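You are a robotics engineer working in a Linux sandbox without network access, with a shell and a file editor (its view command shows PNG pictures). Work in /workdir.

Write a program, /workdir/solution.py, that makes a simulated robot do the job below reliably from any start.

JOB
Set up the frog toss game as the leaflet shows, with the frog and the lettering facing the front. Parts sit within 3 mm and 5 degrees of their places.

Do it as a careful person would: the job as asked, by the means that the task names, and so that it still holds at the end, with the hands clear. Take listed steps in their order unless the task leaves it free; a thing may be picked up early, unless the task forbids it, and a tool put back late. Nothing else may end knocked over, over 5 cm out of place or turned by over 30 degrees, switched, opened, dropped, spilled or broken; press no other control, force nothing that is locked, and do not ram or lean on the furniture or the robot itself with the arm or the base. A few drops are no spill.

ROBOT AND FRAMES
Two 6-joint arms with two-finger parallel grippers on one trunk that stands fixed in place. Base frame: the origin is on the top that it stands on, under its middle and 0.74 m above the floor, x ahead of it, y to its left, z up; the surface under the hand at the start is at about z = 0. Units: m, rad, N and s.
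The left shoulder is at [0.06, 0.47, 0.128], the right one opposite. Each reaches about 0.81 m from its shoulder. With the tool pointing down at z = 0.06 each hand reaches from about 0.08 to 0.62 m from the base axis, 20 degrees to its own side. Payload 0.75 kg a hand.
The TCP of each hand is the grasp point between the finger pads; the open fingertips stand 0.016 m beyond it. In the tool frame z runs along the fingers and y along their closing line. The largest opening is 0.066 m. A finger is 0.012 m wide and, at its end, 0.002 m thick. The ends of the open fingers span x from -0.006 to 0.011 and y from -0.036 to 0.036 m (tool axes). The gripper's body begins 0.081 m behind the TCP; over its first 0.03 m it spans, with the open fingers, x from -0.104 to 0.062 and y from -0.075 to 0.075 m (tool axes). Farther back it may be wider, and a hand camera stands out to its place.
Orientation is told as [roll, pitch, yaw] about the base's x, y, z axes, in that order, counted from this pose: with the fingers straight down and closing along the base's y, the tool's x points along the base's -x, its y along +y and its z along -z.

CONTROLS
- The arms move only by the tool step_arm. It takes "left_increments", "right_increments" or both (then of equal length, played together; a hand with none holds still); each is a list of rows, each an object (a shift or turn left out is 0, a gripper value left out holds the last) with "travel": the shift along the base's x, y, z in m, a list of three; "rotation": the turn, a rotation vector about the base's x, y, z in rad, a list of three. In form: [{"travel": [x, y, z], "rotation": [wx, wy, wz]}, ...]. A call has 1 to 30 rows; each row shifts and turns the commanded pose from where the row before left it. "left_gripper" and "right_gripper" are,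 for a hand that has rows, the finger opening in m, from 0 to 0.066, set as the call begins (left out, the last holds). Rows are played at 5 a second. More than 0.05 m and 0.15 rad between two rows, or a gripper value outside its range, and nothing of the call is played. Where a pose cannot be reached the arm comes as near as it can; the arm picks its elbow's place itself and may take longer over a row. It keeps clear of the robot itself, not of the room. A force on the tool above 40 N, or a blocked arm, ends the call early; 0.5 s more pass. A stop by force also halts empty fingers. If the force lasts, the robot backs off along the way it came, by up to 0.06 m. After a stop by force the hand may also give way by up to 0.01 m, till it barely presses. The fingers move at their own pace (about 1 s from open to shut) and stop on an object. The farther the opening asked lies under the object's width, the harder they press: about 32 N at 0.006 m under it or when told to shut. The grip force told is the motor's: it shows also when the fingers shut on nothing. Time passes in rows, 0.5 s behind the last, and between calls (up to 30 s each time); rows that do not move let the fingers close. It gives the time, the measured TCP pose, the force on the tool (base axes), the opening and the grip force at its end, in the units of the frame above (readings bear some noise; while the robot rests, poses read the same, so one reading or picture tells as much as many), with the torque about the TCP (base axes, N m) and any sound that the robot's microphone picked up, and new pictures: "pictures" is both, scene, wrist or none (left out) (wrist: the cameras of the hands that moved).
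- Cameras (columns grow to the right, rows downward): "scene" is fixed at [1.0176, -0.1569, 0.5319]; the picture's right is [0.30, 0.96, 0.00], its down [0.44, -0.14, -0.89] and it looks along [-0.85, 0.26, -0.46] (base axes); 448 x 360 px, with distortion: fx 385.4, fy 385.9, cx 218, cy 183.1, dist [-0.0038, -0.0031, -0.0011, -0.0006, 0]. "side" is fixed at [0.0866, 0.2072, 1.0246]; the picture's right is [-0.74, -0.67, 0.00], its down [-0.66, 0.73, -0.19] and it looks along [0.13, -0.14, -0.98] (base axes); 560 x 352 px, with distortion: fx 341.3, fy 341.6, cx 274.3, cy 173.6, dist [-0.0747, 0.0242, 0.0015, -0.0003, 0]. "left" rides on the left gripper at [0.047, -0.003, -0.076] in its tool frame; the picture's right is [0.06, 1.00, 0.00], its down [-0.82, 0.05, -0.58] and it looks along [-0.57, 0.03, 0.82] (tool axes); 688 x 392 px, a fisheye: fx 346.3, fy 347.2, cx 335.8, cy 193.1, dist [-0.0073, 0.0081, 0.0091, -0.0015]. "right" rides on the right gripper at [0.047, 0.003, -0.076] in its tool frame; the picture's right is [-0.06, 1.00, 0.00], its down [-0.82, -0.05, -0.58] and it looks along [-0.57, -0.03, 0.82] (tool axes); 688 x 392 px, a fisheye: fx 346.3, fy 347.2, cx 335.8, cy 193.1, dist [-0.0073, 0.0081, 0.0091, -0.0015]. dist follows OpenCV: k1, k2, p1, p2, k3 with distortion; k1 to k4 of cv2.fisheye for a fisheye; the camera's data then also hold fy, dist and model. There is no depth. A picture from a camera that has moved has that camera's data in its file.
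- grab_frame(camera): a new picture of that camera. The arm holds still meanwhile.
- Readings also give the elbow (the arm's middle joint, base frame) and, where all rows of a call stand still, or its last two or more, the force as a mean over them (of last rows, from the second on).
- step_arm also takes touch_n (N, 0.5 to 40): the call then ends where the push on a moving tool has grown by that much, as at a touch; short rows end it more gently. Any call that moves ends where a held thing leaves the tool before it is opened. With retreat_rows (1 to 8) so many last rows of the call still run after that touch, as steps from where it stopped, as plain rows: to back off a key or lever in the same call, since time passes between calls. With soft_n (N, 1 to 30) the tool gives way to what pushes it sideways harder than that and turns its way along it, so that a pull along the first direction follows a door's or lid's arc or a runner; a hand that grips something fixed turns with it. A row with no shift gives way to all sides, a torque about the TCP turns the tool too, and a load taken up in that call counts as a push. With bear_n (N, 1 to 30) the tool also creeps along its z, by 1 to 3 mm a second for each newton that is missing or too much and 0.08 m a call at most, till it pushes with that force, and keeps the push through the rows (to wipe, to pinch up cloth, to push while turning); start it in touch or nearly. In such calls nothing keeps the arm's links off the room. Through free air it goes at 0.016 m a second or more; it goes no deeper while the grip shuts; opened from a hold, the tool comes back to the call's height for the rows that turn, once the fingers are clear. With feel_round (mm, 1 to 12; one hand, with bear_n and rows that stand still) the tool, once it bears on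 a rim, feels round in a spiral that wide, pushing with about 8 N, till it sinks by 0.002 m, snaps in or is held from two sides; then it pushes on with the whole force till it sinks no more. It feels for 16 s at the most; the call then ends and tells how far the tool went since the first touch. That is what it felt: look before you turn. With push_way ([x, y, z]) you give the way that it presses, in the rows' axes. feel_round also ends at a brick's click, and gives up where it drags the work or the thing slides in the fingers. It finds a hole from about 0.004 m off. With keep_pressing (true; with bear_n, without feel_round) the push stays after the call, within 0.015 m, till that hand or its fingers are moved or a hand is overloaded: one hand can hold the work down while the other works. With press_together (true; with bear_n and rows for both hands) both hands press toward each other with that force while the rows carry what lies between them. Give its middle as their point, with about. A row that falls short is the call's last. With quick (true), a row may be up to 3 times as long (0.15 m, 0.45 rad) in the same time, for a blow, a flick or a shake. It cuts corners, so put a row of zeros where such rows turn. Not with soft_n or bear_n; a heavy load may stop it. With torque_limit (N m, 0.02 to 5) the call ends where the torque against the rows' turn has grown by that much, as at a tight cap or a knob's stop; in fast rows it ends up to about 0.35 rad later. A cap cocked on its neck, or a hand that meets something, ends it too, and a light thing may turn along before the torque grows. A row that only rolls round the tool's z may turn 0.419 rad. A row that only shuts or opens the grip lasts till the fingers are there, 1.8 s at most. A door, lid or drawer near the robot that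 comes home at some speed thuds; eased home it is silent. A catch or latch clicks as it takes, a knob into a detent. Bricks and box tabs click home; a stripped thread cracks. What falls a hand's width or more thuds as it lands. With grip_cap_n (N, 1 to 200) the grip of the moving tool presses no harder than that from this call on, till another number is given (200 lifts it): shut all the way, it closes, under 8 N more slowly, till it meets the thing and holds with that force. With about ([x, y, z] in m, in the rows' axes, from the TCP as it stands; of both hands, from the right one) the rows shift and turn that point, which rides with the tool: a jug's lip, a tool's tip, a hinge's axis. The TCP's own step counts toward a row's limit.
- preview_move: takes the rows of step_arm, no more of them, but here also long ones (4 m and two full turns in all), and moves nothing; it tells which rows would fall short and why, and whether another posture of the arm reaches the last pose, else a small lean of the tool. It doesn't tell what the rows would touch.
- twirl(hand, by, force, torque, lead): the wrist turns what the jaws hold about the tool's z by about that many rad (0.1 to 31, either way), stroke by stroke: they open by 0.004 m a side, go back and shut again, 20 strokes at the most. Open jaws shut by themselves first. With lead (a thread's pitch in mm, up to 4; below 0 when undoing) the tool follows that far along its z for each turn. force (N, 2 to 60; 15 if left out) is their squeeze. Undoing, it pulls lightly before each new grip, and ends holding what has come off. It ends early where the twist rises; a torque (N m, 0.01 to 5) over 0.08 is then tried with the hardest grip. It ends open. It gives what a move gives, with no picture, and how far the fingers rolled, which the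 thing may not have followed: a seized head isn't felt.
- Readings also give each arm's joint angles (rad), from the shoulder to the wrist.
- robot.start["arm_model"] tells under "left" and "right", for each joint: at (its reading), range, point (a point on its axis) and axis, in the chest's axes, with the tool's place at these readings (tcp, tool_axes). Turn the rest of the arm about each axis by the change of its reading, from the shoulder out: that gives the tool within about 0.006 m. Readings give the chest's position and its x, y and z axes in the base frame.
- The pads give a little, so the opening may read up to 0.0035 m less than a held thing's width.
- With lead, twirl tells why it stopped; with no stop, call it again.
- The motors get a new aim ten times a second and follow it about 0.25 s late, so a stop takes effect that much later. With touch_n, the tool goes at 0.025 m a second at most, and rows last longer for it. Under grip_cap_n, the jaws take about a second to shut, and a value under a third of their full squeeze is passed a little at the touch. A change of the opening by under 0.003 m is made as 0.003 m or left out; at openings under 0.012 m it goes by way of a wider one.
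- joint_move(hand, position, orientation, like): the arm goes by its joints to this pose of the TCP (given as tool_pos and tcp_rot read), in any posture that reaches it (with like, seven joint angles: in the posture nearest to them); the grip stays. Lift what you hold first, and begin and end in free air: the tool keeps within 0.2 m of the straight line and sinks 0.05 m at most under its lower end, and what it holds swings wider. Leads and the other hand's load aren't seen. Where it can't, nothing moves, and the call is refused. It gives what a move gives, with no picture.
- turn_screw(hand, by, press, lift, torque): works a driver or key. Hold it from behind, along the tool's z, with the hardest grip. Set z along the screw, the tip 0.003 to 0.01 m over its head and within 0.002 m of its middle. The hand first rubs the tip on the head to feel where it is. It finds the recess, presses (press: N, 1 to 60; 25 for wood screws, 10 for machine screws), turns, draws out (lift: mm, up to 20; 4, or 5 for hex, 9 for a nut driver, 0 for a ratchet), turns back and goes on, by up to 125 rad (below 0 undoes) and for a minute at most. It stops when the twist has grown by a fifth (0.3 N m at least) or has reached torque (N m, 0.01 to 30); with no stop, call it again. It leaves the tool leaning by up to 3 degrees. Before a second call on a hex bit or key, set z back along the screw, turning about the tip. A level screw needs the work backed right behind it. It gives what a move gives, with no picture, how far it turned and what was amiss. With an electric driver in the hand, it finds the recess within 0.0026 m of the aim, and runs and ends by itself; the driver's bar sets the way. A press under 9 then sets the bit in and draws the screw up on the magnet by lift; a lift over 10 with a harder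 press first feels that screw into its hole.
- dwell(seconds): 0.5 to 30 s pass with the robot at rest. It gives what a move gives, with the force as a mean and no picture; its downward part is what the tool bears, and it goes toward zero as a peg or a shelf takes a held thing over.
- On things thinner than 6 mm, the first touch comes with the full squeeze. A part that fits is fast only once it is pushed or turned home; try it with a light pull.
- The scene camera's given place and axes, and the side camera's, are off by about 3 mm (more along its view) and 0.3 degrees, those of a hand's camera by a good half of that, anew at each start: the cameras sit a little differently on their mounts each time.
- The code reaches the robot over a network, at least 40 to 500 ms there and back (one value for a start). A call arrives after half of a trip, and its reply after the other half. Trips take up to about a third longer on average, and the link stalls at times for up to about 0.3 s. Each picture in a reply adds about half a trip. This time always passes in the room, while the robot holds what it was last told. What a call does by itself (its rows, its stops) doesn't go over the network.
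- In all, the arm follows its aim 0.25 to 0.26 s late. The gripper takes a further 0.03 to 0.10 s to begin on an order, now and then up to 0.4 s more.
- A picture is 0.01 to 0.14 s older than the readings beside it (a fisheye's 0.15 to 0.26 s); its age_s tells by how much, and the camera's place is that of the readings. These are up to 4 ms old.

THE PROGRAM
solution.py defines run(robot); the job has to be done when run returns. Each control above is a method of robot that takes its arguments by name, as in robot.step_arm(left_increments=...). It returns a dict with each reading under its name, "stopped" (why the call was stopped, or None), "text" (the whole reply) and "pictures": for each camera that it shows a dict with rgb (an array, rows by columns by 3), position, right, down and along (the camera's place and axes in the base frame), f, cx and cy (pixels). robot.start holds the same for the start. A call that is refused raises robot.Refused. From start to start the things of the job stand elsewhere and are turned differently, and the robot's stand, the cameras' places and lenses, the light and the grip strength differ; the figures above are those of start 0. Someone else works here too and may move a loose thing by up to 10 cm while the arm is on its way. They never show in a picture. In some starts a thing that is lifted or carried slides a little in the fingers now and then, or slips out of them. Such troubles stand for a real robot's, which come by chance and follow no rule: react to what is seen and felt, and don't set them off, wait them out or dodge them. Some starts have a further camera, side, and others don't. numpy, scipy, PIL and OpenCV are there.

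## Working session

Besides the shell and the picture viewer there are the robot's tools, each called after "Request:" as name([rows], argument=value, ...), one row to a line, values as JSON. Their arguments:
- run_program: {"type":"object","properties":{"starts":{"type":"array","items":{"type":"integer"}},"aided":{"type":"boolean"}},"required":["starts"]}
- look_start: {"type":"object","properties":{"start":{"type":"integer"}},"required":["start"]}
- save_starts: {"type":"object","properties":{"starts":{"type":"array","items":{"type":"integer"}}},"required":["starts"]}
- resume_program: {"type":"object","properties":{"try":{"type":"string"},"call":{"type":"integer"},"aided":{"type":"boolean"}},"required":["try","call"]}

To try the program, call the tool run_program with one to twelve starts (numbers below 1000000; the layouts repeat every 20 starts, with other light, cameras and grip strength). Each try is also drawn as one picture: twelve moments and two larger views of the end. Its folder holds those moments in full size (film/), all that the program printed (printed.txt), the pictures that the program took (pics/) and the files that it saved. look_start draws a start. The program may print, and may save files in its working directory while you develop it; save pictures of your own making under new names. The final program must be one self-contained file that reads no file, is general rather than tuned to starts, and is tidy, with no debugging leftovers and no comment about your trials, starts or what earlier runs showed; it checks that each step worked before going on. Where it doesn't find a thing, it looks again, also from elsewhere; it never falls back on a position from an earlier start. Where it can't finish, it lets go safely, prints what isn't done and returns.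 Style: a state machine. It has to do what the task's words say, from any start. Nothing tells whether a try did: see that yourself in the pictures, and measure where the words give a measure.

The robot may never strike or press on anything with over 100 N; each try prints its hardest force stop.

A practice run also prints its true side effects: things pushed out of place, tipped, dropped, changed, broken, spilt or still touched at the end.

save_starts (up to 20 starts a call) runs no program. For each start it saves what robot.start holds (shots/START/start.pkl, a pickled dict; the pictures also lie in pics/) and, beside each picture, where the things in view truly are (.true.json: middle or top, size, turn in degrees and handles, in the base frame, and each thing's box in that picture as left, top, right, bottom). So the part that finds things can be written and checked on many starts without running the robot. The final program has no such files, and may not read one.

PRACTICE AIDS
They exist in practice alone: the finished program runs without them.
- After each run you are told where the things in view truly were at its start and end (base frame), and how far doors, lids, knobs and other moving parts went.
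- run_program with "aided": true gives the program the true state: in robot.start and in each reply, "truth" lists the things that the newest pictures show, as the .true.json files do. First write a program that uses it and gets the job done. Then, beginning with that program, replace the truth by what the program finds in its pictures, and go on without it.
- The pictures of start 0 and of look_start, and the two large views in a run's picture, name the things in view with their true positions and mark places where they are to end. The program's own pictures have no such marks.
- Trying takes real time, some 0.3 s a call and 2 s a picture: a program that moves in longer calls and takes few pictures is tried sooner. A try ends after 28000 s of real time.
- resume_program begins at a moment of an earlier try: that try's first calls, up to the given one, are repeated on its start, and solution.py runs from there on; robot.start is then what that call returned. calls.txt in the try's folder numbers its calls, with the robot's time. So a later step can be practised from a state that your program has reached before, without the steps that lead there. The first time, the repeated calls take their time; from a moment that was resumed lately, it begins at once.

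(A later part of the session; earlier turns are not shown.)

```bash
cd /workdir && cat src/plan.py
```

```text
# ---------------------------------------------------------------- choosing grasps

BACK_OFF = 0.035
LIFT = 0.045


class Choice:
    """A way to take a part: with which arm and grasp, how wide to open, and what it costs."""

    def __init__(self, arm, grasp, width, opening, cost=0.0):
        self.arm, self.grasp, self.width, self.opening, self.cost = arm, grasp, width, opening, cost


class Planner:
    """Chooses how to take a part so that it can be put in its place, if need be by way of the other hand."""

    def __init__(self, room):
        self.room, self.table = room, room.things["game table"]
        spots_in_air = np.stack(grid((0.24, 0.33), (-0.1, 0, 0.1), (0.17, 0.23, 0.3)), 1)
        turns = np.vstack([Rz(np.arange(24) * np.pi / 12), Rotation.random(400, random_state=0).as_matrix()])
        self.meetings = pose(spots_in_air[:, None], turns[None]).reshape(-1, 4, 4)

    @staticmethod
    def strain(part, T, G):
        """A cost for the part's weight twisting it round the line between the fingertips."""
        lever = np.cross(part.weight_at - apply(G, BITE), G[..., :3, 1])
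        return 20 * np.abs(np.sum(T[..., 2, :3] * lever, -1))

    def access(self, arm, part, T, G, widths, lift, alone=True):
        """For grasps of a part at a pose: the cost of getting in and out (inf if there is no way), and the best openings."""
        tools = T @ G
        stops = np.stack([tools @ pose(-back * UP) for back in (0, 0.007, 0.018, BACK_OFF)] + [moved(tools, lift)])
        Q = arm.solve(stops)
        slack = arm.slack(Q).min(0)
        able = np.flatnonzero((slack > 0.03) & (np.abs(Q - Q[0]).max((0, 2)) < 0.7))
        obstacles = self.room.obstacles(arm, [part], alone)
        able = able[self.room.link_gap(arm, Q[0, able], obstacles) > 0.02] if len(able) else able
        gap, openings = np.zeros(len(G)), widths.copy()
        for width in np.unique(widths[able]):
            some = able[widths[able] == width]
            some = some[gaps(apply(tools[some], hand_points(width)), obstacles, reach=0.01) > 0.0005]
            some = some[gaps(apply(tools[some], palm_points()), obstacles, reach=0.01) > 0.006] if len(some) else some
            for opening in np.minimum(width + np.array([0.008, 0.013, 0.02]), WIDE) if len(some) else ():
                points = hand_points(opening)
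                round_it = gaps(apply(stops[:4, some].reshape(-1, 4, 4), points), obstacles, reach=0.012).reshape(4, -1).min(0)
                itself = gaps(apply(stops[:4, some].reshape(-1, 4, 4), points), [(part.body, T)], False, 0.012).reshape(4, -1).min(0)
                here = 1 / (1 / np.maximum(round_it, 1e-6) + 0.7 / np.maximum(itself, 1e-6))
                openings[some] = np.where(here > gap[some], opening, openings[some])
                gap[some] = np.maximum(here, gap[some])
        cost = 0.003 / np.maximum(gap, 1e-6) + 4 * np.maximum(0.25 - slack, 0) + self.strain(part, T, G)
        return np.where(gap > 0.0006, cost, np.inf), openings

    def placing(self, arm, part, G, widths):
        """For each grasp: the cost of putting the part in its place, the twin of the place to use, and the opening."""
        lift = (part.depth + 0.02) * UP + self.table.T[:3, :3] @ part.lead_in
        options = []
        for twin in part.twins:
            T = moved(self.table.T @ part.place @ twin, 0.002 * UP)
            cost, openings = self.access(arm, part, T, G, widths, lift)
            off_centre = norm((apply(T @ G, BITE) - T[:3, 3])[:, :2])
            options.append((cost + 1.5 * (1 + (T @ G)[:, 2, 2]) + 10 * off_centre, openings))
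        costs, openings = (np.array(column) for column in zip(*options))
        best, each = costs.argmin(0), np.arange(len(G))
        return costs[best, each], best, openings[best, each]

    def choices(self, arm, part, costs, openings, count):
        order = np.argsort(costs)[:count]
        return [Choice(arm, part.grasps[k], part.widths[k], openings[k], costs[k]) for k in order if np.isfinite(costs[k])]

    def takers(self, arm, part, for_place=True):
        """Grasps with which an arm might receive a part, the best first."""
        costs = part.costs + (self.placing(arm, part, part.grasps, part.widths)[0] if for_place else 0)
        return self.choices(arm, part, costs, np.minimum(part.widths + 0.016, WIDE), 60 if for_place else 400)

    def picks(self, part, arms):
        """Ways to take a part from where it is, the best first."""
        held = any(arm.load is part for arm in self.room.arms)
        direct, first_steps = [], []
        for arm in arms:
            costs, openings = self.access(arm, part, part.T, part.grasps, part.widths, (not held) * LIFT * UP, not held)
            costs += part.costs
            first_steps += self.choices(arm, part, costs, openings, 30)
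            able = np.isfinite(costs)
            if able.any():
                costs[able] += self.placing(arm, part, part.grasps[able], part.widths[able])[0]
                direct += self.choices(arm, part, costs, openings, 6)
        first_steps.sort(key=lambda choice: choice.cost)
        by_two, takers = [], {}
        for choice in first_steps if not (held and direct) else ():
            if len(by_two) == 3 or any(other.cost < choice.cost + 4.5 for other in direct):
                break
            other = self.room.other(choice.arm)
            takers.setdefault(other, None)
            takers[other] = takers[other] or self.takers(other, part)
            meeting = self.meeting(part, choice, takers[other])
            if meeting:
                by_two.append(Choice(choice.arm, choice.grasp, choice.width, choice.opening, choice.cost + meeting[1] + 2))
        return sorted(direct + by_two, key=lambda choice: choice.cost) or first_steps[:6]

    def improvise(self, part):
        """Add makeshift grasps to those of a part that lies awkwardly."""
        G, widths, costs = (np.array(column) for column in zip(*makeshift_grasps(part.body, self.room.random)))
        total = costs + np.min([self.access(arm, part, part.T, G, widths, LIFT * UP)[0] for arm in self.room.arms], axis=0)
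        best = np.argsort(total)[:min(12, np.isfinite(total).sum())]
        part.grasps, part.widths, part.costs = np.r_[part.grasps, G[best]], np.r_[part.widths, widths[best]], np.r_[part.costs, costs[best]]

    def shove(self, part, tries=4000):
        """An arm, a pose of its shut fingers beside a part, and a shift that pushes the part into the open; or None."""
        room, random = self.room, self.room.random
        P, steps = apply(part.T, part.body.skin(0.004)), np.linspace(0, 0.06, 7)
        ways = Rz(np.arange(48) * np.pi / 24)[:, :, 0]
        gap = np.array([[gaps((P[::5] + step * way)[:, None], room.solids([part]).values(), False) for step in steps] for way in ways])
        free = np.all(gap.min(2) > min(gap[0, 0].min(), 0) - 0.002 - 0.15 * steps, 1)
        gain = gap[:, -1].mean(1) + 0.3 * ways @ ((0.33, 0, 0) - part.centre)
        behind = np.array([part.body.distance(apply(inv(part.T), P - 0.01 * way)) > 0.007 for way in ways])
        pairs = np.argwhere(behind & free[:, None])
        if len(pairs) == 0:
            return None
        way, touch = random.choice(pairs, tries).T
        R = rot(0.5 * random.normal(size=(tries, 3))) @ Rz(random.uniform(0, 2 * np.pi, tries)) @ TOOL_DOWN
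        tools = pose(P[touch] - 0.01 * ways[way] - R @ (BITE - 0.002 * UP), R)
        askew = np.abs(np.cross(P[touch] - apply(part.T, part.weight_at), ways[way])[:, 2])
        for k in np.argsort(0.15 * askew - gain[way]):
            pushing = pose(np.outer(steps, ways[way[k]])) @ tools[k]
            for arm in room.arms:
                Q = arm.solve(np.array([tools[k] @ pose(-BACK_OFF * UP), *pushing, pushing[-1] @ pose(-BACK_OFF * UP)]))
                if (arm.slack(Q).min() > 0.03 and np.abs(np.diff(Q, axis=0)).max() < 0.4
                        and room.gap(arm, Q[:2], 0, alone=True).min() > 0.003 and room.gap(arm, Q, 0, [part], alone=True).min() > 0.002):
                    return arm, tools[k], steps[-1] * ways[way[k]]
        return None

    def comfort(self, part, choice):
        """The cost of holding a part so at each of the meeting poses, and the postures."""
        tools = self.meetings @ pose(-part.weight_at) @ choice.grasp
        Q, Q_back = choice.arm.solve(tools), choice.arm.solve(tools @ pose(-BACK_OFF * UP))
        slack = np.minimum(choice.arm.slack(Q), choice.arm.slack(Q_back))
        cost = 3 * np.maximum(0.4 - slack, 0) + self.strain(part, self.meetings, choice.grasp) + 2 * tools[:, 2, 3] - 0.4
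        return np.where((slack > 0.08) & (np.abs(Q - Q_back).max(1) < 0.7), cost, np.inf), Q

    def meeting(self, part, giver, takers, whim=0.0):
        """The giver's best posture for a hand-over to a taker, and the cost from there on; or None. whim varies the choice."""
        room, found = self.room, []
        given, Q = self.comfort(part, giver)
        given += whim * np.sum(self.meetings[:, :3, :3] * room.random.normal(size=(3, 3)), axis=(1, 2))
        holding = [(hand_body(round(1000 * opening)), giver.grasp @ pose(-back * UP))
                   for opening, back in ((giver.width, 0), (giver.width + 0.012, 0), (giver.width + 0.012, 0.02))]
        for taker in takers:
            if len(found) == 3:
                break
            stops = taker.grasp @ pose(-np.outer((0, 0.015, BACK_OFF), UP))
            apart = gaps(apply(stops, hand_points(taker.opening)), holding, False, 0.015).min()
            if apart < 0.004:
                continue
            taken, P = self.comfort(part, taker)
            best = np.argsort(given + taken)[:40]
            best = best[np.isfinite((given + taken)[best])]
            if len(best):
                for choice, postures in ((giver, Q), (taker, P)):
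                    best = best[room.gap(choice.arm, postures[best], WIDE, [part], alone=True, loaded=False) > 0.03] if len(best) else best
            for k in best:
                T = self.meetings[k] @ pose(-part.weight_at)
                ends = (giver.arm, Q[k]), (taker.arm, P[k])
                if (gaps(apply(T, part.points)[None], room.solids([part]).values())[0] > 0.03
                        and all(room.link_gap(a, q[None], [(part.body, T), *b.solids(p, WIDE).values()])[0] > 0.03 for (a, q), (b, p) in (ends, ends[::-1]))):
                    found.append((Q[k], taker.cost + given[k] + taken[k] + 0.008 / apart))
                    break
        return min(found, key=lambda option: option[1], default=None)

    def showing(self, part, choice):
        """A posture that holds a part out in free air, where the other hand can look at it; or None."""
        costs, Q = self.comfort(part, choice)
        order = np.argsort(costs + 0.5 * norm((Q - choice.arm.goal) * choice.arm.LEVER))[:100]
        free = np.isfinite(costs[order]) & (self.room.gap(choice.arm, Q[order], alone=True) > 0.04)
        return Q[order[free][0]] if free.any() else None

    def resting_place(self, arm):
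        """A tool pose that sets the held part on a free stretch of the desk, as flat as can be; or None."""
        part = arm.load
        turns = np.vstack([Rz(np.arange(12) * np.pi / 6) @ part.T[:3, :3], self.meetings[:424, :3, :3]])
        x, y = grid(np.arange(0.18, 0.61, 0.06), np.arange(-0.42, 0.5, 0.06))
        T = pose(np.stack([x, y, 0 * x], 1)[:, None], turns[None]) @ pose(-part.weight_at)
        T[..., 2, 3] = 0.001 - (turns @ part.body.corners.T)[:, 2].min(1)
        T = T.reshape(-1, 4, 4)
        tools = T @ arm.grasp
        Q = arm.solve(np.stack([tools, tools @ pose(-BACK_OFF * UP), moved(tools, LIFT * UP)]))
        able = np.flatnonzero((arm.slack(Q).min(0) > 0.1) & (np.abs(Q - Q[0]).max((0, 2)) < 0.7) & (tools[:, 2, 2] < -0.5))
        if len(able) == 0:
            return None
        # A place is the better the lower the part lies, the more room it has, and the better both arms reach it.
        middles = apply(T[able], part.weight_at)
        gap = gaps(apply(T[able], part.points[::4]), self.room.obstacles(arm, alone=True), desk=False)
        order = np.argsort(middles[:, 2] - gap + 0.1 * np.abs(middles[:, 1]))
        for k in able[order[gap[order] > 0.015][:300]]:
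            if self.room.gap(arm, Q[0, k], min(arm.width + 0.012, WIDE), alone=True, loaded=False)[0] > 0.004:
                return tools[k]
        return None
```

```bash
cd /workdir && cat src/hands.py src/rig.py
```

```text
# ---------------------------------------------------------------- taking parts and putting them in

class Hands:
    """The moves that touch a part."""

    def __init__(self, rig, scout):
        self.rig, self.room, self.scout, self.table = rig, rig.room, scout, scout.table

    def reach_for(self, part, choice):
        """Bring the open fingers before a part, and return the hand's view from there."""
        rig, arm = self.rig, choice.arm
        rig.grip(arm, min(choice.opening, arm.opening))
        view = rig.go(arm, arm.solve(part.T @ choice.grasp @ pose(-BACK_OFF * UP)), choice.opening, look=True)
        view.doubt = spread(0.0003, 0.0015)
        return view

    def close_on(self, part, choice):
        """Move the fingers round a part and shut them; returns the grasp that they then have."""
        rig, arm = self.rig, choice.arm
        G = part.T @ choice.grasp
        for back, tolerance in ((0.016, 0.0015), (0, 0.001)):
            rig.line(arm, G @ pose(-back * UP))
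            rig.settle(arm, G @ pose(-back * UP), tolerance, BITE)
        rig.grip(arm, 0)
        rig.note("closed", part.name, choice.width, arm.opening, 1000 * twist(arm.tool, G))
        # Fingers that meet a part at a slant stop early, until it is lifted and squares up.
        widest = choice.width
        while widest < choice.opening and part.body.distance(apply(choice.grasp, hand_points(widest))).min() < -0.0006:
            widest += 0.001
        if not choice.width - 0.0045 < arm.opening < widest + 0.003:
            rig.grip(arm, choice.opening)
            self.back_off(arm)
            raise Trouble(f"the fingers did not close on the {part.name} as they should")
        # The fingers centre the part and square it up; along their faces it stays where it was.
        off = twist(inv(G) @ arm.tool, np.eye(4)) * [1, 0, 1, 0, 1, 0]
        return choice.grasp @ pose(off[:3], rot(off[3:]))

    def take(self, part, choice):
        """Take a part from where it lies, or from the other hand."""
        arm, giver = choice.arm, self.room.other(choice.arm)
        arm.grasp, arm.width = self.close_on(part, choice), choice.width
        arm.load, part.untouched = part, False
        if giver.load:
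            self.release(giver, min(giver.width + 0.012, WIDE))
            self.clear(giver, 0.03)
        else:
            self.rig.line(arm, moved(arm.at(arm.goal), LIFT * UP), 0.005)
        arm.width = max(arm.width, arm.opening - 0.001)

    def release(self, arm, opening):
        arm.load = None
        self.rig.grip(arm, opening)
        self.back_off(arm)

    def back_off(self, arm):
        self.rig.line(arm, arm.at(arm.goal) @ pose(-BACK_OFF * UP))

    def clear(self, arm, distance=0.04):
        """Draw a hand out into free air: up with a part, else backward, or any way that brings it no nearer to anything."""
        start = arm.at(arm.goal)
        first = UP if arm.load else -start[:3, 2]
        least = min(self.room.gap(arm, arm.goal)[0], 0.02) - 0.001
        if arm.load and least < 0.001:
            # A part that touches something may stand in a slot.
            self.rig.line(arm, moved(start, 0.025 * UP), 0.005)
            start, least = arm.at(arm.goal), min(self.room.gap(arm, arm.goal)[0], 0.02) - 0.001
        for way in [first, *sorted(ball(30), key=lambda way: -way @ (first + UP))[:15]]:
            shifts = np.outer(np.arange(distance, 0, -0.003), way)
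            Q = arm.solve(pose(shifts) @ start)
            if self.room.gap(arm, Q).min() >= least:
                try:
                    return self.rig.line(arm, moved(start, distance * way), 0.005)
                except NoWay:
                    continue

    def shove(self, arm, tool, shift):
        self.rig.park(self.room.other(arm))
        self.rig.grip(arm, 0)
        self.rig.go(arm, arm.solve(tool @ pose(-BACK_OFF * UP)))
        self.rig.line(arm, tool, 0.004)
        self.rig.line(arm, moved(tool, shift), 0.004)
        self.back_off(arm)

    def set_down(self, arm, tool):
        self.rig.go(arm, arm.solve(moved(tool, LIFT * UP)))
        self.rig.line(arm, tool, 0.004)
        self.release(arm, min(arm.width + 0.012, WIDE))

    def both_views(self, arm):
        return self.scout.anchor([self.rig.look(hand) for hand in (self.room.other(arm), arm)])

    def measure(self, arm):
        """Find the table and a held part in new pictures of both hands."""
        part, views = arm.load, self.both_views(arm)
        if not (self.scout.refit(part, views) or self.scout.search(part, views) and self.scout.refit(part, views, share=0.56)):
            raise Trouble(f"the {part.name} is not seen in the hand")

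    def watch(self, arm, T, whim):
        """Bring the other hand's camera where it sees the table and the foot of a held part on its way to pose T."""
        part = arm.load
        points = apply(moved(T, (part.depth + 0.003) * UP), part.body.skin(0.007))
        points = points[points[:, 2] < TOP + 0.06]
        points = points[::1 + len(points) // 400]
        cloth = apply(self.table.T, TABLE.cloth[::7] + 0.003 * UP)
        cloth = cloth[np.argsort(norm(cloth - T[:3, 3]))[:250]][::250 // min(250, len(points) // 2)]
        own = unit((arm.tool @ arm.mount)[:3, 3] - T[:3, 3])
        reach, lean = 0.115 + 0.6 * part.body.radius, whim * self.room.random.normal(size=3)

        def liking(toward, Q):
            return norm(np.cross(toward, own)) - 1.5 * np.abs(toward[:, 2] - 0.6) - np.abs(np.abs(toward @ T[:3, 1]) - 0.65) + toward @ lean

        self.rig.observe(self.room.other(arm), np.vstack([points, cloth]), reach + np.array([0, 0.04, 0.09]), liking, [part], 0.5)

    def insert(self, arm, twin):
        """Lower a part until it is in. The same stroke is repeated, each time aimed off by what it last missed."""
        rig, part = self.rig, arm.load
        aim_off, stray = np.zeros(6), np.zeros(3)
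        feet = pose(part.feet.mean(0))

        def place():
            return moved(self.table.T @ part.place @ twin, stray)

        def tool(height):
            return moved(place() @ feet, aim_off[:3] + height * UP, aim_off[3:]) @ inv(feet) @ arm.grasp

        def heights():
            return (apply(part.T, part.feet) - apply(place(), part.feet))[:, 2]

        self.measure(arm)
        rig.note("above", part, place(), arm)
        # Every joint comes in from the same side each time, so that its friction holds it back alike.
        run_up = arm.solve(moved(tool(part.depth + 0.01), self.table.T[:3, :3] @ part.lead_in / 3)) - arm.solve(tool(part.depth + 0.004))
        run_up = np.copysign(np.maximum(np.abs(run_up), 0.005), run_up)
        for attempt in range(10):
            low = 0.005 if attempt == 0 else -0.006
            if attempt:
                rig.line(arm, moved(arm.at(arm.goal), (part.depth + 0.003 - height) * UP), 0.004)
            start = arm.solve(tool(part.depth + 0.004 + max(low, 0)))
            rig.drive({arm: [*np.linspace(arm.goal, start + run_up, 4)[1:], start + run_up, start + run_up / 2, start]})
            height = part.depth + low
            rig.line(arm, tool(height), 0.002)
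            self.measure(arm)
            rig.note("probe", part, place(), arm)
            if heights().max() < part.depth - 0.003:
                break
            miss = twist(part.T @ feet, moved(place() @ feet, height * UP))
            touching = heights().min() < part.depth + 0.0007
            aim_off -= miss * ([0.7, 0.7, 0, 0, 0, 0.7] if touching else [0.8, 0.8, 1, 0.8, 0.8, 0.8])
            if norm(aim_off[:3]) > 0.02 or norm(aim_off[3:]) > 0.15:
                raise Trouble(f"the {part.name} does not follow the hand")
            if attempt > 1 and touching and norm(miss[:2]) < 0.0008:
                # It stands where the pictures say it should go in, so feel round that place.
                stray = 0.0012 * Rz(2.4 * attempt)[0]
        else:
            raise Trouble(f"the {part.name} did not go in")
        rig.line(arm, tool(-0.002), 0.002)
        self.measure(arm)
        rig.note("down", part, place(), arm)
        if heights().max() > part.depth - 0.006:
            raise Trouble(f"the {part.name} did not go down")


# ---------------------------------------------------------------- moving and looking

class Rig:
    """Drives the arms and takes pictures, and keeps the room up to date."""

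    def __init__(self, robot, things):
        self.robot = robot
        self.arms = [Arm(side, robot.start) for side in ("left", "right")]
        self.room = Room(self.arms, things)

    def read(self, reply):
        for arm in self.arms:
            arm.read(reply)
            if arm.load:
                arm.load.T = arm.tool @ inv(arm.grasp)

    def view(self, arm, rgb):
        """A picture of a hand's camera, taken as the arms now stand."""
        view = View(rgb, arm.lens, arm.tool @ arm.mount, arm.blind())
        view.arm, view.reading = arm, arm.reading
        view.robot = self.room.other(arm).solids()
        return self.furnish([view])[0]

    def furnish(self, views):
        """Tell views where things are now known to stand."""
        for view in views:
            view.room = {**self.room.solids(), **view.robot}
            view.room.pop("unseen", None)
        return views

    def holder(self, thing):
        """The arm that holds a thing, or None."""
        return next((arm for arm in self.arms if arm.load and arm.load is thing), None)

    def put(self, thing, T):
        """Take note of a thing's pose, also in the hand that holds it."""
        thing.T, arm = T, self.holder(thing)
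        if arm:
            arm.grasp = inv(T) @ arm.tool

    def take_aim(self, arm):
        """Make the controller's aim known again; the hand has to be in free air."""
        aim = arm.aim_for(arm.q, 0)
        T = arm.as_drawn(aim)
        try:
            self.read(self.robot.joint_move(
                hand=arm.side, position=T[:3, 3].tolist(), like=np.insert(aim * arm.signs, 2, 0).tolist(),
                orientation=Rotation.from_matrix(T[:3, :3] @ TOOL_DOWN).as_euler("xyz").tolist()))
            arm.aim = aim
        except self.robot.Refused:
            pass
        arm.aim_known = True

    def drive(self, paths, grips=None, look=False):
        """Play joint paths {arm: postures}, set openings {arm: m}; with look, return each moved hand's view."""
        rows = {arm: arm.rows(path) for arm, path in paths.items()}
        n = max(1, max(map(len, rows.values())) + 2 * look)
        rows = {arm: r + [{}] * (n - len(r)) for arm, r in rows.items()}
        calls = np.array_split(np.arange(n), (n + 29) // 30)
        for call in calls:
            order = {arm.side + "_increments": [r[k] for k in call] for arm, r in rows.items()}
            order.update({arm.side + "_gripper": float(opening) for arm, opening in (grips or {}).items()})
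            if look and call is calls[-1]:
                order["pictures"] = "wrist"
            reply = self.robot.step_arm(**order)
            self.read(reply)
            self.check(reply, paths)
        return [self.view(arm, reply["pictures"][arm.side]["rgb"]) for arm in paths] if look else None

    def check(self, reply, moving):
        """Raise Trouble if a move was cut short or a hand has lost its part."""
        trouble = reply["stopped"] or next((line for line in reply["text"].splitlines() if "out of reach" in line), "")
        if trouble:
            for arm in moving:
                arm.lose_aim()
        for arm in self.arms:
            if arm.load and (f"{arm.side} hand): the held thing left" in trouble or arm.opening < min(0.001, arm.width - 0.004)):
                part, arm.load, arm.aim_known = arm.load, None, False
                part.lose()
                raise Trouble(f"the {part.name} slipped out of the {arm.side} hand")
        if trouble:
            raise Trouble(trouble)

    def grip(self, arm, opening):
        if abs(opening - arm.opening) > 0.001:
            self.drive({arm: []}, {arm: opening})

    def look(self, arm):
        return self.view(arm, self.robot.grab_frame(camera=arm.side)["pictures"][arm.side]["rgb"])

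    def rest_posture(self, arm):
        side = np.sign(arm.shoulder[1])
        return arm.solve(pose((0.25, 0.4 * side, 0.3), Rz(-0.3 * side) @ TOOL_DOWN))

    def path(self, arm, goal):
        """Rows' postures of a free way to a goal; an empty other hand makes way if it has to."""
        corners = self.room.route(arm, goal)
        other = self.room.other(arm)
        if corners is None and not other.load and norm(other.goal - self.rest_posture(other)) > 0.01:
            way_out = self.room.route(other, self.rest_posture(other))
            if way_out is not None:
                self.drive({other: timed(other, way_out, 0.04)})
                corners = self.room.route(arm, goal)
        if corners is None:
            corners = self.room.route(arm, goal, margin=0.012)
        if corners is None:
            raise NoWay(f"no free way for the {arm.side} hand")
        return timed(arm, corners, 0.03 if arm.load else 0.04)

    def go(self, arm, goal, opening=None, look=False):
        """Travel through free air; the fingers go to an opening on the way."""
        if not arm.aim_known and self.room.gap(arm, arm.q)[0] > 0.02:
            self.take_aim(arm)
        was = arm.opening
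        arm.opening = max(was, opening or 0)
        try:
            path = self.path(arm, goal)
        finally:
            arm.opening = was
        arm.trim *= 0.5
        views = self.drive({arm: path}, None if opening is None else {arm: opening}, look=look)
        return views[0] if look else None

    def observe(self, arm, points, distances, liking, skip=(), dip=0.35):
        """Go where the open hand's camera sees some points well; its view, or None if it can't get there."""
        for q in self.room.viewpoints(arm, points, distances, liking, skip, not self.room.other(arm).load, dip=dip):
            try:
                return self.go(arm, q, WIDE, look=True)
            except NoWay:
                continue
        return None

    def park(self, arm):
        if norm(arm.goal - self.rest_posture(arm)) > 0.01:
            self.go(arm, self.rest_posture(arm))

    def line(self, arm, T, pace=0.008):
        """Move the tool straight to a pose."""
        start = arm.at(arm.goal)
        change = twist(T, start)
        n = int(max(norm(change[:3]), 0.2 * norm(change[3:])) / pace) + 1
        path = arm.solve(between(start, T, np.arange(1, n + 1) / n))
        if arm.slack(path).min() < -0.09 or np.abs(np.diff([arm.goal, *path], axis=0)).max() > 0.4:
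            raise NoWay(f"the {arm.side} hand can't move straight there")
        self.drive({arm: path})

    def settle(self, arm, T, tolerance, point):
        """Nudge the joints, a few times at most, until a point of the tool is within a tolerance of where pose T puts it."""
        for _ in range(4):
            if max(norm(apply(T, point) - apply(arm.tool, point)), 0.08 * angle(T, arm.tool)) < tolerance:
                break
            arm.trim += 0.6 * np.clip(arm.goal - arm.q, -0.02, 0.02) * np.abs(arm.way)
            self.drive({arm: [arm.solve(T)]})
```

```bash
cd /workdir && cat src/scout.py
```

```text
# ---------------------------------------------------------------- finding things

def best_views(views, P, count, skip=()):
    rated = [view.sees(P, skip).mean() / (0.15 + norm(view.camera[:3, 3] - P.mean(0))) for view in views]
    return [views[k] for k in np.argsort(rated)[::-1][:count] if rated[k] > 0.3]


def held_pose(arm):
    """A held part's likely pose and its covariance: it shifts along the fingers' faces and turns between them."""
    G, play = arm.grasp, 1
    if arm.load.paint == RED and arm.width < 0.012:
        # A wall that is pinched by its faces lies flat between the fingers.
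        R = rot(np.cross(G[:3, 1], np.sign(G[1, 1]) * Y)) @ G[:3, :3]
        G, play = pose(apply(G, BITE) * [1, 0, 1] - R @ BITE, R), 0.4
    T, R = arm.tool @ inv(G), arm.tool[:3, :3]
    J = np.block([[R, np.cross(R.T, T[:3, 3] - apply(arm.tool, BITE)).T], [np.zeros((3, 3)), R]])
    return T, J @ spread([0.002, 0.001 * play, 0.002], [0.03 * play, 0.07, 0.03 * play]) @ J.T


class Holder(Thing):
    """A board, and the parts that come standing on it with their poses there."""

    def __init__(self, name, body, slots, height, pixel):
        super().__init__(name, body)
        self.slots, self.height, self.pixel = slots, height, pixel
        self.paint = slots[0][0].paint

    @property
    def members(self):
        return [(part, T) for part, T in self.slots if part.untouched]

    def loaded(self):
        pieces = [(self.body, np.eye(4))] + [(part.body, T) for part, T in self.members]
        return Body([(paint, apply(T, corners)) for piece, T in pieces for paint, corners in piece.hulls], step=0.004)


def holders_of(parts):
    hoops = [part for part in parts if part.body is HOOP]
    walls = [part for part in parts if part.paint == RED]
    return [Holder("wall board", RACK, [(wall, flat(x, 0, np.pi / 2, 0.0268)) for wall, x in zip(walls, (-0.05, 0, 0.05))], 0.06, 0.008),
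            Holder("target board", BOARD, [(hoop, flat(0.0425, y, 0, 0.023)) for hoop, y in zip(hoops, (0.005, 0.09))], 0.05, 0.004)]


class Scout:
    """Finds the things on the desk with the hand cameras."""

    # Stretches of the desk to look over: middle and half size.
    FIRST_LOOK = [((0.27, -0.24, 0.02), (0.14, 0.1)), ((0.46, -0.22, 0.02), (0.1, 0.12)), ((0.58, -0.01, 0.13), (0.05, 0.15)),
                  ((0.58, 0.18, 0.13), (0.05, 0.15)), ((0.32, 0.31, 0.06), (0.13, 0.07))]
    EVERYWHERE = [((x, y, 0.03), (0.1, 0.1)) for y in (-0.36, -0.12, 0.12, 0.36) for x in (0.18, 0.42)]
    TURNS = Rotation.random(1500, random_state=0).as_matrix()

    def __init__(self, rig, parts, holders):
        self.rig, self.room, self.parts, self.holders = rig, rig.room, parts, holders
        self.table, self.leaflet = self.room.things["game table"], self.room.things["leaflet"]

    # Taking pictures

    def free_arms(self, point):
        return sorted((arm for arm in self.rig.arms if not arm.load), key=lambda arm: norm(arm.shoulder - point))

    def sweep(self, stretches):
        views, lean = [], 0.3 * self.room.random.normal(size=3) * (stretches is not self.FIRST_LOOK)
        for (x, y, z), (a, b) in stretches:
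            points = np.stack(grid(np.linspace(x - a, x + a, 4), np.linspace(y - b, y + b, 4), [z]), 1)
            wanted = 1.5 * unit([-1, 0, 0.7]) if z > 0.1 else UP + lean
            for arm in self.free_arms(points.mean(0)):
                view = self.rig.observe(arm, points, (0.3, 0.36), lambda toward, Q: toward @ wanted)
                if view:
                    views.append(view)
                    break
        return views

    def look_round(self, points, reach, count, liking, skip=()):
        """Pictures of some points from different sides, the newest first; liking rates the directions."""
        views, used = [], []

        def with_novelty(toward, Q):
            return liking(toward) + (1.2 * np.minimum(norm(toward[:, None] - used).min(1), 1) if used else 0)

        for arm in self.free_arms(points.mean(0)):
            while len(views) < count:
                view = self.rig.observe(arm, points, (reach, reach + 0.04), with_novelty, skip)
                if view is None:
                    break
                views.insert(0, view)
                used.append(unit(view.camera[:3, 3] - points.mean(0)))
        return views

    def look_down_on(self, spot, size):
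        points = np.stack(grid(*(np.linspace(c - size, c + size, 5) for c in spot[:2]), [0]), 1)
        points[:, 2] = np.minimum(self.room.heights(points), 0.15) + 0.015
        lean = 0.3 * self.room.random.normal(size=3)
        return self.look_round(points, 0.2 + size, 3, lambda toward: 4 * np.minimum(toward[:, 2], 0.85) + toward @ lean)

    def close_views(self, part, whim=0.0):
        """Pictures of a part from near by, of a wall from before its faces; whim varies the choice."""
        lean = whim * self.room.random.normal(size=3)

        def liking(toward):
            facing = np.minimum(np.abs(toward @ part.T[:3, 1]), 0.6) if part.paint == RED else 0
            return np.minimum(toward[:, 2], 0.7) + 2.5 * facing + toward @ lean

        return self.look_round(apply(part.T, part.points), 0.115 + part.body.radius, 2 if part.paint == RED else 3, liking, [part])

    # The table, the leaflet and the boards

    def survey(self, views):
        """Find the leaflet and the boards, and roughly where the parts are."""
        for stretches in (self.FIRST_LOOK, self.EVERYWHERE):
            views = views + self.sweep(stretches)
            for thing in [self.leaflet] + self.holders:
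                if thing.T is None:
                    (self.find_leaflet if thing is self.leaflet else self.find_holder)(thing, self.rig.furnish(views))
            if all(thing.T is not None for thing in [self.leaflet] + self.holders):
                break
        else:
            raise Trouble("the leaflet or a board was not found")
        del self.room.fixed["unseen"]
        for part in self.parts:
            if part.T is None:
                part.last_seen = self.holders[1].centre
                self.search(part, views, part.last_seen)

    def find_leaflet(self, leaflet, views):
        views = best_views(views, np.stack(grid([0.55, 0.62], np.linspace(-0.15, 0.3, 6), [0.06, 0.16]), 1), 6)
        seeds = planar(np.arange(0.48, 0.8, 0.03), np.arange(-0.25, 0.4, 0.03), np.radians(np.arange(-130, -49, 10)))
        poses, scores = search(leaflet_pictures(), seeds, np.array([0.015, 0.015, 0, 0, 0, 0.08]), views, 0.008, count=3)
        if scores[0] > 5e-4:
            leaflet.T = poses[0]

    def find_holder(self, holder, views):
        """Search pictures for a board with the parts that still stand on it."""
        points = np.vstack([apply(T, part.body.skin(holder.pixel, holder.paint)) for part, T in holder.members])
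        middle, near, loaded = points.mean(0) * [1, 1, 0], np.arange(-0.06, 0.061, 0.02), holder.loaded()
        for view in views:
            for thing in [holder] + [part for part, _ in holder.members]:
                view.room.pop(thing.name, None)
        for spot in spots(views, holder.paint, [holder.height])[:8]:
            some = best_views(views, spot + ball(20) * [0.07, 0.07, 0.02], 4)
            if not some:
                continue
            seeds = planar(spot[0] + near, spot[1] + near, np.arange(24) * np.pi / 12) @ pose(-middle)
            poses = search([(holder.paint, points)], seeds, np.array([0.012, 0.012, 0, 0, 0, 0.13]), some, holder.pixel, count=4)[0]
            poses = [*poses, *(poses @ pose(middle, Rz(np.pi)) @ pose(-middle))]
            best = max((fit(loaded, T, spread([0.01, 0.01, 0.001], [0.005, 0.005, 0.1]), some) for T in poses), key=lambda f: f.share)
            self.rig.note("holder", holder.name, best.share)
            if best.good(0.62):
                holder.T = best.T
                for part, T in holder.members:
                    part.T = holder.T @ T
                return True
        return False

    def put_table(self, T):
        for part in self.parts:
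            if part.seated:
                part.T = T @ inv(self.table.T) @ part.T
        self.table.T = T

    def find_table(self):
        """Find the game table anew after it has been moved."""
        views, was, found = self.look_down_on(self.table.centre, 0.12), self.table.T, []
        for T in [was] + [T for view in views for T in table_guesses(view, was, np.arange(-4, 5))[:3]]:
            self.put_table(flat(*T[:2, 3], yaw_of(T), TOP))
            found.append(fit(TABLE, self.table.T, spread([0.01, 0.01, 1e-4], [1e-4, 1e-4, 0.05]), self.rig.furnish(views),
                             self.table.name, (20, 12, 8, 5, 3, 3)))
        best = max(found, key=lambda result: result.merit)
        self.rig.note("find table", [f.share for f in found], best.matched, 1000 * twist(best.T, was))
        self.put_table(best.T if best.good(0.6, 100) else was)
        if not best.good(0.6, 100):
            raise TableMoved("the game table was not found")

    def anchor(self, views):
        """Correct the cameras' poses, and the table's, by what pictures show of the table."""
        doubt = spread([0.001, 0.001, 1e-4], [1e-4, 1e-4, 0.003])
        found = fit(TABLE, self.table.T, doubt, self.rig.furnish(views), self.table.name, (8, 5, 3, 3))
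        self.rig.note("table", found.share, found.matched, 1000 * twist(found.T, self.table.T))
        if found.expected.sum() < 40:
            return views
        if not found.good(0.4, 16):
            raise TableMoved("the game table is no longer where it was")
        self.put_table(found.T)
        firmness = np.linalg.inv(found.covariance)
        for k, view in enumerate(views, 1):
            view.camera = found.cameras[k - 1]
            view.doubt = np.linalg.inv(firmness[6 * k:6 * k + 6, 6 * k:6 * k + 6])
        return views

    # The parts

    def home(self, part):
        """The pose of a part in its place on the table, once it has been on its way there."""
        return None if part.untouched or part.place is None else self.table.T @ part.place

    def guesses(self, part, views, near):
        """Likely poses of a part, in batches, each with the views that show it best."""
        skip, arm = [part.name], self.rig.holder(part)
        pixel = 0.003 if part.body.radius < 0.08 else 0.008
        layers = [(paint, part.body.skin(pixel, paint)) for paint in ((WHITE, STEEL) if part.body is WHEEL else [part.paint])]
        if arm:
            x, z, turn = grid(*[np.array([-4, 0, 4]) * pixel] * 2, np.arange(-12, 12) * np.pi / 12)
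            seeds = arm.tool @ pose(BITE + np.stack([x, 0 * x, z], 1), Ry(turn)) @ pose(-BITE) @ inv(arm.grasp)
            yield [part.T, *search(layers, seeds, np.repeat([1.5 * pixel, 0.15], 3), views, pixel, skip, part.twins)[0]], views
            return
        for T in (part.T, self.home(part)):
            some = [] if T is None else best_views(views, apply(T, part.points), 3, skip)
            if some:
                yield [T], some
        if part.body is WHEEL:
            round_it = np.arange(-0.126, 0.127, 0.014)
            for middle in [near] + sorted((np.array(m) for m, _ in self.EVERYWHERE), key=lambda m: norm(m - near)):
                seeds = planar(middle[0] + round_it, middle[1] + round_it, np.arange(12) * np.pi / 12)
                seeds[:, 2, 3] = self.room.heights(seeds[:, :3, 3], [part]) + WHEEL.high[2]
                seeds = seeds[seeds[:, 2, 3] < 0.13]
                some = best_views(views, seeds[::37, :3, 3] + 0.01 * UP, 3, skip) if len(seeds) else []
                if some:
                    yield search(layers, seeds, np.array([0.007, 0.007, 0.002, 0.1, 0.1, 0.15]), some, pixel, skip, part.twins, 10)[0], some
        else:
            places = spots(views, part.paint, (0.012, 0.03, 0.05, 0.072, 0.1), skip)
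            for spot in places[:2] + sorted(places[2:10], key=lambda spot: norm((spot - near)[:2]))[:4]:
                some = best_views(views, spot + ball(20) * 0.4 * part.body.radius * [1, 1, 0.3], 3, skip)
                if some:
                    seeds = pose(spot, self.TURNS) @ pose(-layers[0][1].mean(0))
                    yield search(layers, seeds, np.repeat([2.7 * pixel, 0.35], 3), some, pixel, skip, part.twins)[0], some

    def search(self, part, views, near=None):
        """Look for a part in any pose; it takes the best one found, which a closer look has to confirm."""
        found, arm = [], self.rig.holder(part)
        for poses, some in self.guesses(part, self.rig.furnish(views), near):
            for T in poses:
                result = fit(part.body, T, spread(0.005, 0.2), some, part.name)
                if part.body.distance(apply(inv(result.T) @ arm.tool, BITE[None])) < 0.008 if arm else self.room.could_lie(part, result.T):
                    found.append(result)
            if any(result.good(0.75, 120) for result in found):
                break
        best = max((result for result in found if result.good(0.55 if arm else 0.42, 20)), key=lambda result: result.merit, default=None)
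        self.rig.note("search", part.name, best and [best.share, best.matched, 1000 * apply(best.T, part.body.middle), 10 * best.T[2, :3]])
        if best:
            self.rig.put(part, best.T)
        return best is not None

    def refit(self, part, views, doubt=None, share=0.62):
        """Fit a part where it should be; the first view is the newest, and has to agree as well."""
        arm = self.rig.holder(part)
        T, doubt = (part.T, doubt) if doubt is not None else held_pose(arm) if arm else (part.T, spread(0.004, 0.1))
        result = fit(part.body, T, doubt, self.rig.furnish(views), part.name)
        if result.share < 0.78:
            others = [fit(part.body, T, 9 * doubt, views, part.name, (24, 16, 12, 8, 5, 3, 3))]
            if part.body is WHEEL and not arm and T[2, 3] > TOP + 0.025:
                # In its stand the wheel may have spun.
                others += [fit(WHEEL, T @ pose(R=Rx(k * np.pi / 10)), doubt, views, part.name) for k in range(1, 5)]
            other = max(others, key=lambda other: other.merit)
            result = other if other.share > result.share + 0.05 and other.merit > result.merit else result
        self.rig.note("refit", part.name, result.share, result.matched, result.expected, 1000 * twist(result.T, part.T))
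        if not result.good(share) or result.matched[0] < (share - 0.12) * result.expected[0] - 5:
            return False
        if not arm and not self.room.could_lie(part, result.T):
            return False
        self.rig.put(part, result.T)
        if part.body is BACK and self.front_showing(part, views) < -20:
            self.rig.put(part, part.T @ pose(R=Rz(np.pi)))
        return True

    def front_showing(self, part, views):
        """Above 0 if the pictures show the back wall's lettering on its front or none on its back, else below."""
        vote = 0
        for view in views:
            side = unit(apply(inv(part.T), view.camera[:3, 3]) - LETTERING.mean(0))[1]
            if abs(side) > 0.3:
                P = apply(part.T, LETTERING + 0.0046 * np.sign(side) * Y)
                colours = sample(view.rgb, view.pixels(P[view.sees(P, [part.name])]))
                yellow, red = (np.count_nonzero(likeness(colours, paint) > 0.5) for paint in (YELLOW, RED))
                self.rig.note("lettering", side, yellow, red, len(colours))
                vote -= np.sign(side) * (yellow - 0.1 * red) * (yellow + red > 0.5 * len(LETTERING))
        return vote

    def look_for(self, part, attempt):
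        """Look for a part that isn't where it was: round that place and all over the desk by turns."""
        views = self.sweep(self.EVERYWHERE) if attempt % 3 == 2 else self.look_down_on(part.last_seen, 0.06 + part.body.radius)
        boards = [holder for holder in self.holders if part in dict(holder.members)]
        return bool(views) and (any(self.find_holder(board, views) for board in boards) or self.search(part, views, part.last_seen))

    def find(self, part):
        """Learn a part's pose from close views, which are returned; look further afield if it isn't where it was."""
        for attempt in range(6):
            if part.T is None and not self.look_for(part, attempt):
                continue
            views, seen = self.close_views(part, 0.4 * (attempt > 0)), part.centre
            if views and not self.rig.holder(part) and self.table.body.distance(apply(inv(self.table.T), [seen * [1, 1, 0]])) < 0.01:
                self.anchor(views)
            share = 0.62 - 0.02 * attempt
            if views and self.refit(part, views, share=share):
                return views
            boarded = any(part in dict(holder.members) for holder in self.holders) and attempt == 0
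            if views and not boarded and self.search(part, views, seen):
                # In its place a part stands in the walls' shade, so it will do that no other pose fits better.
                at_home = self.home(part) is not None and part.sits_in(self.home(part))
                if norm(part.centre - seen) < 0.02 and self.refit(part, views, share=0.45 if at_home else share):
                    return views
            elif not self.rig.holder(part):
                part.lose()
        raise Trouble(f"the {part.name} was not found")
```

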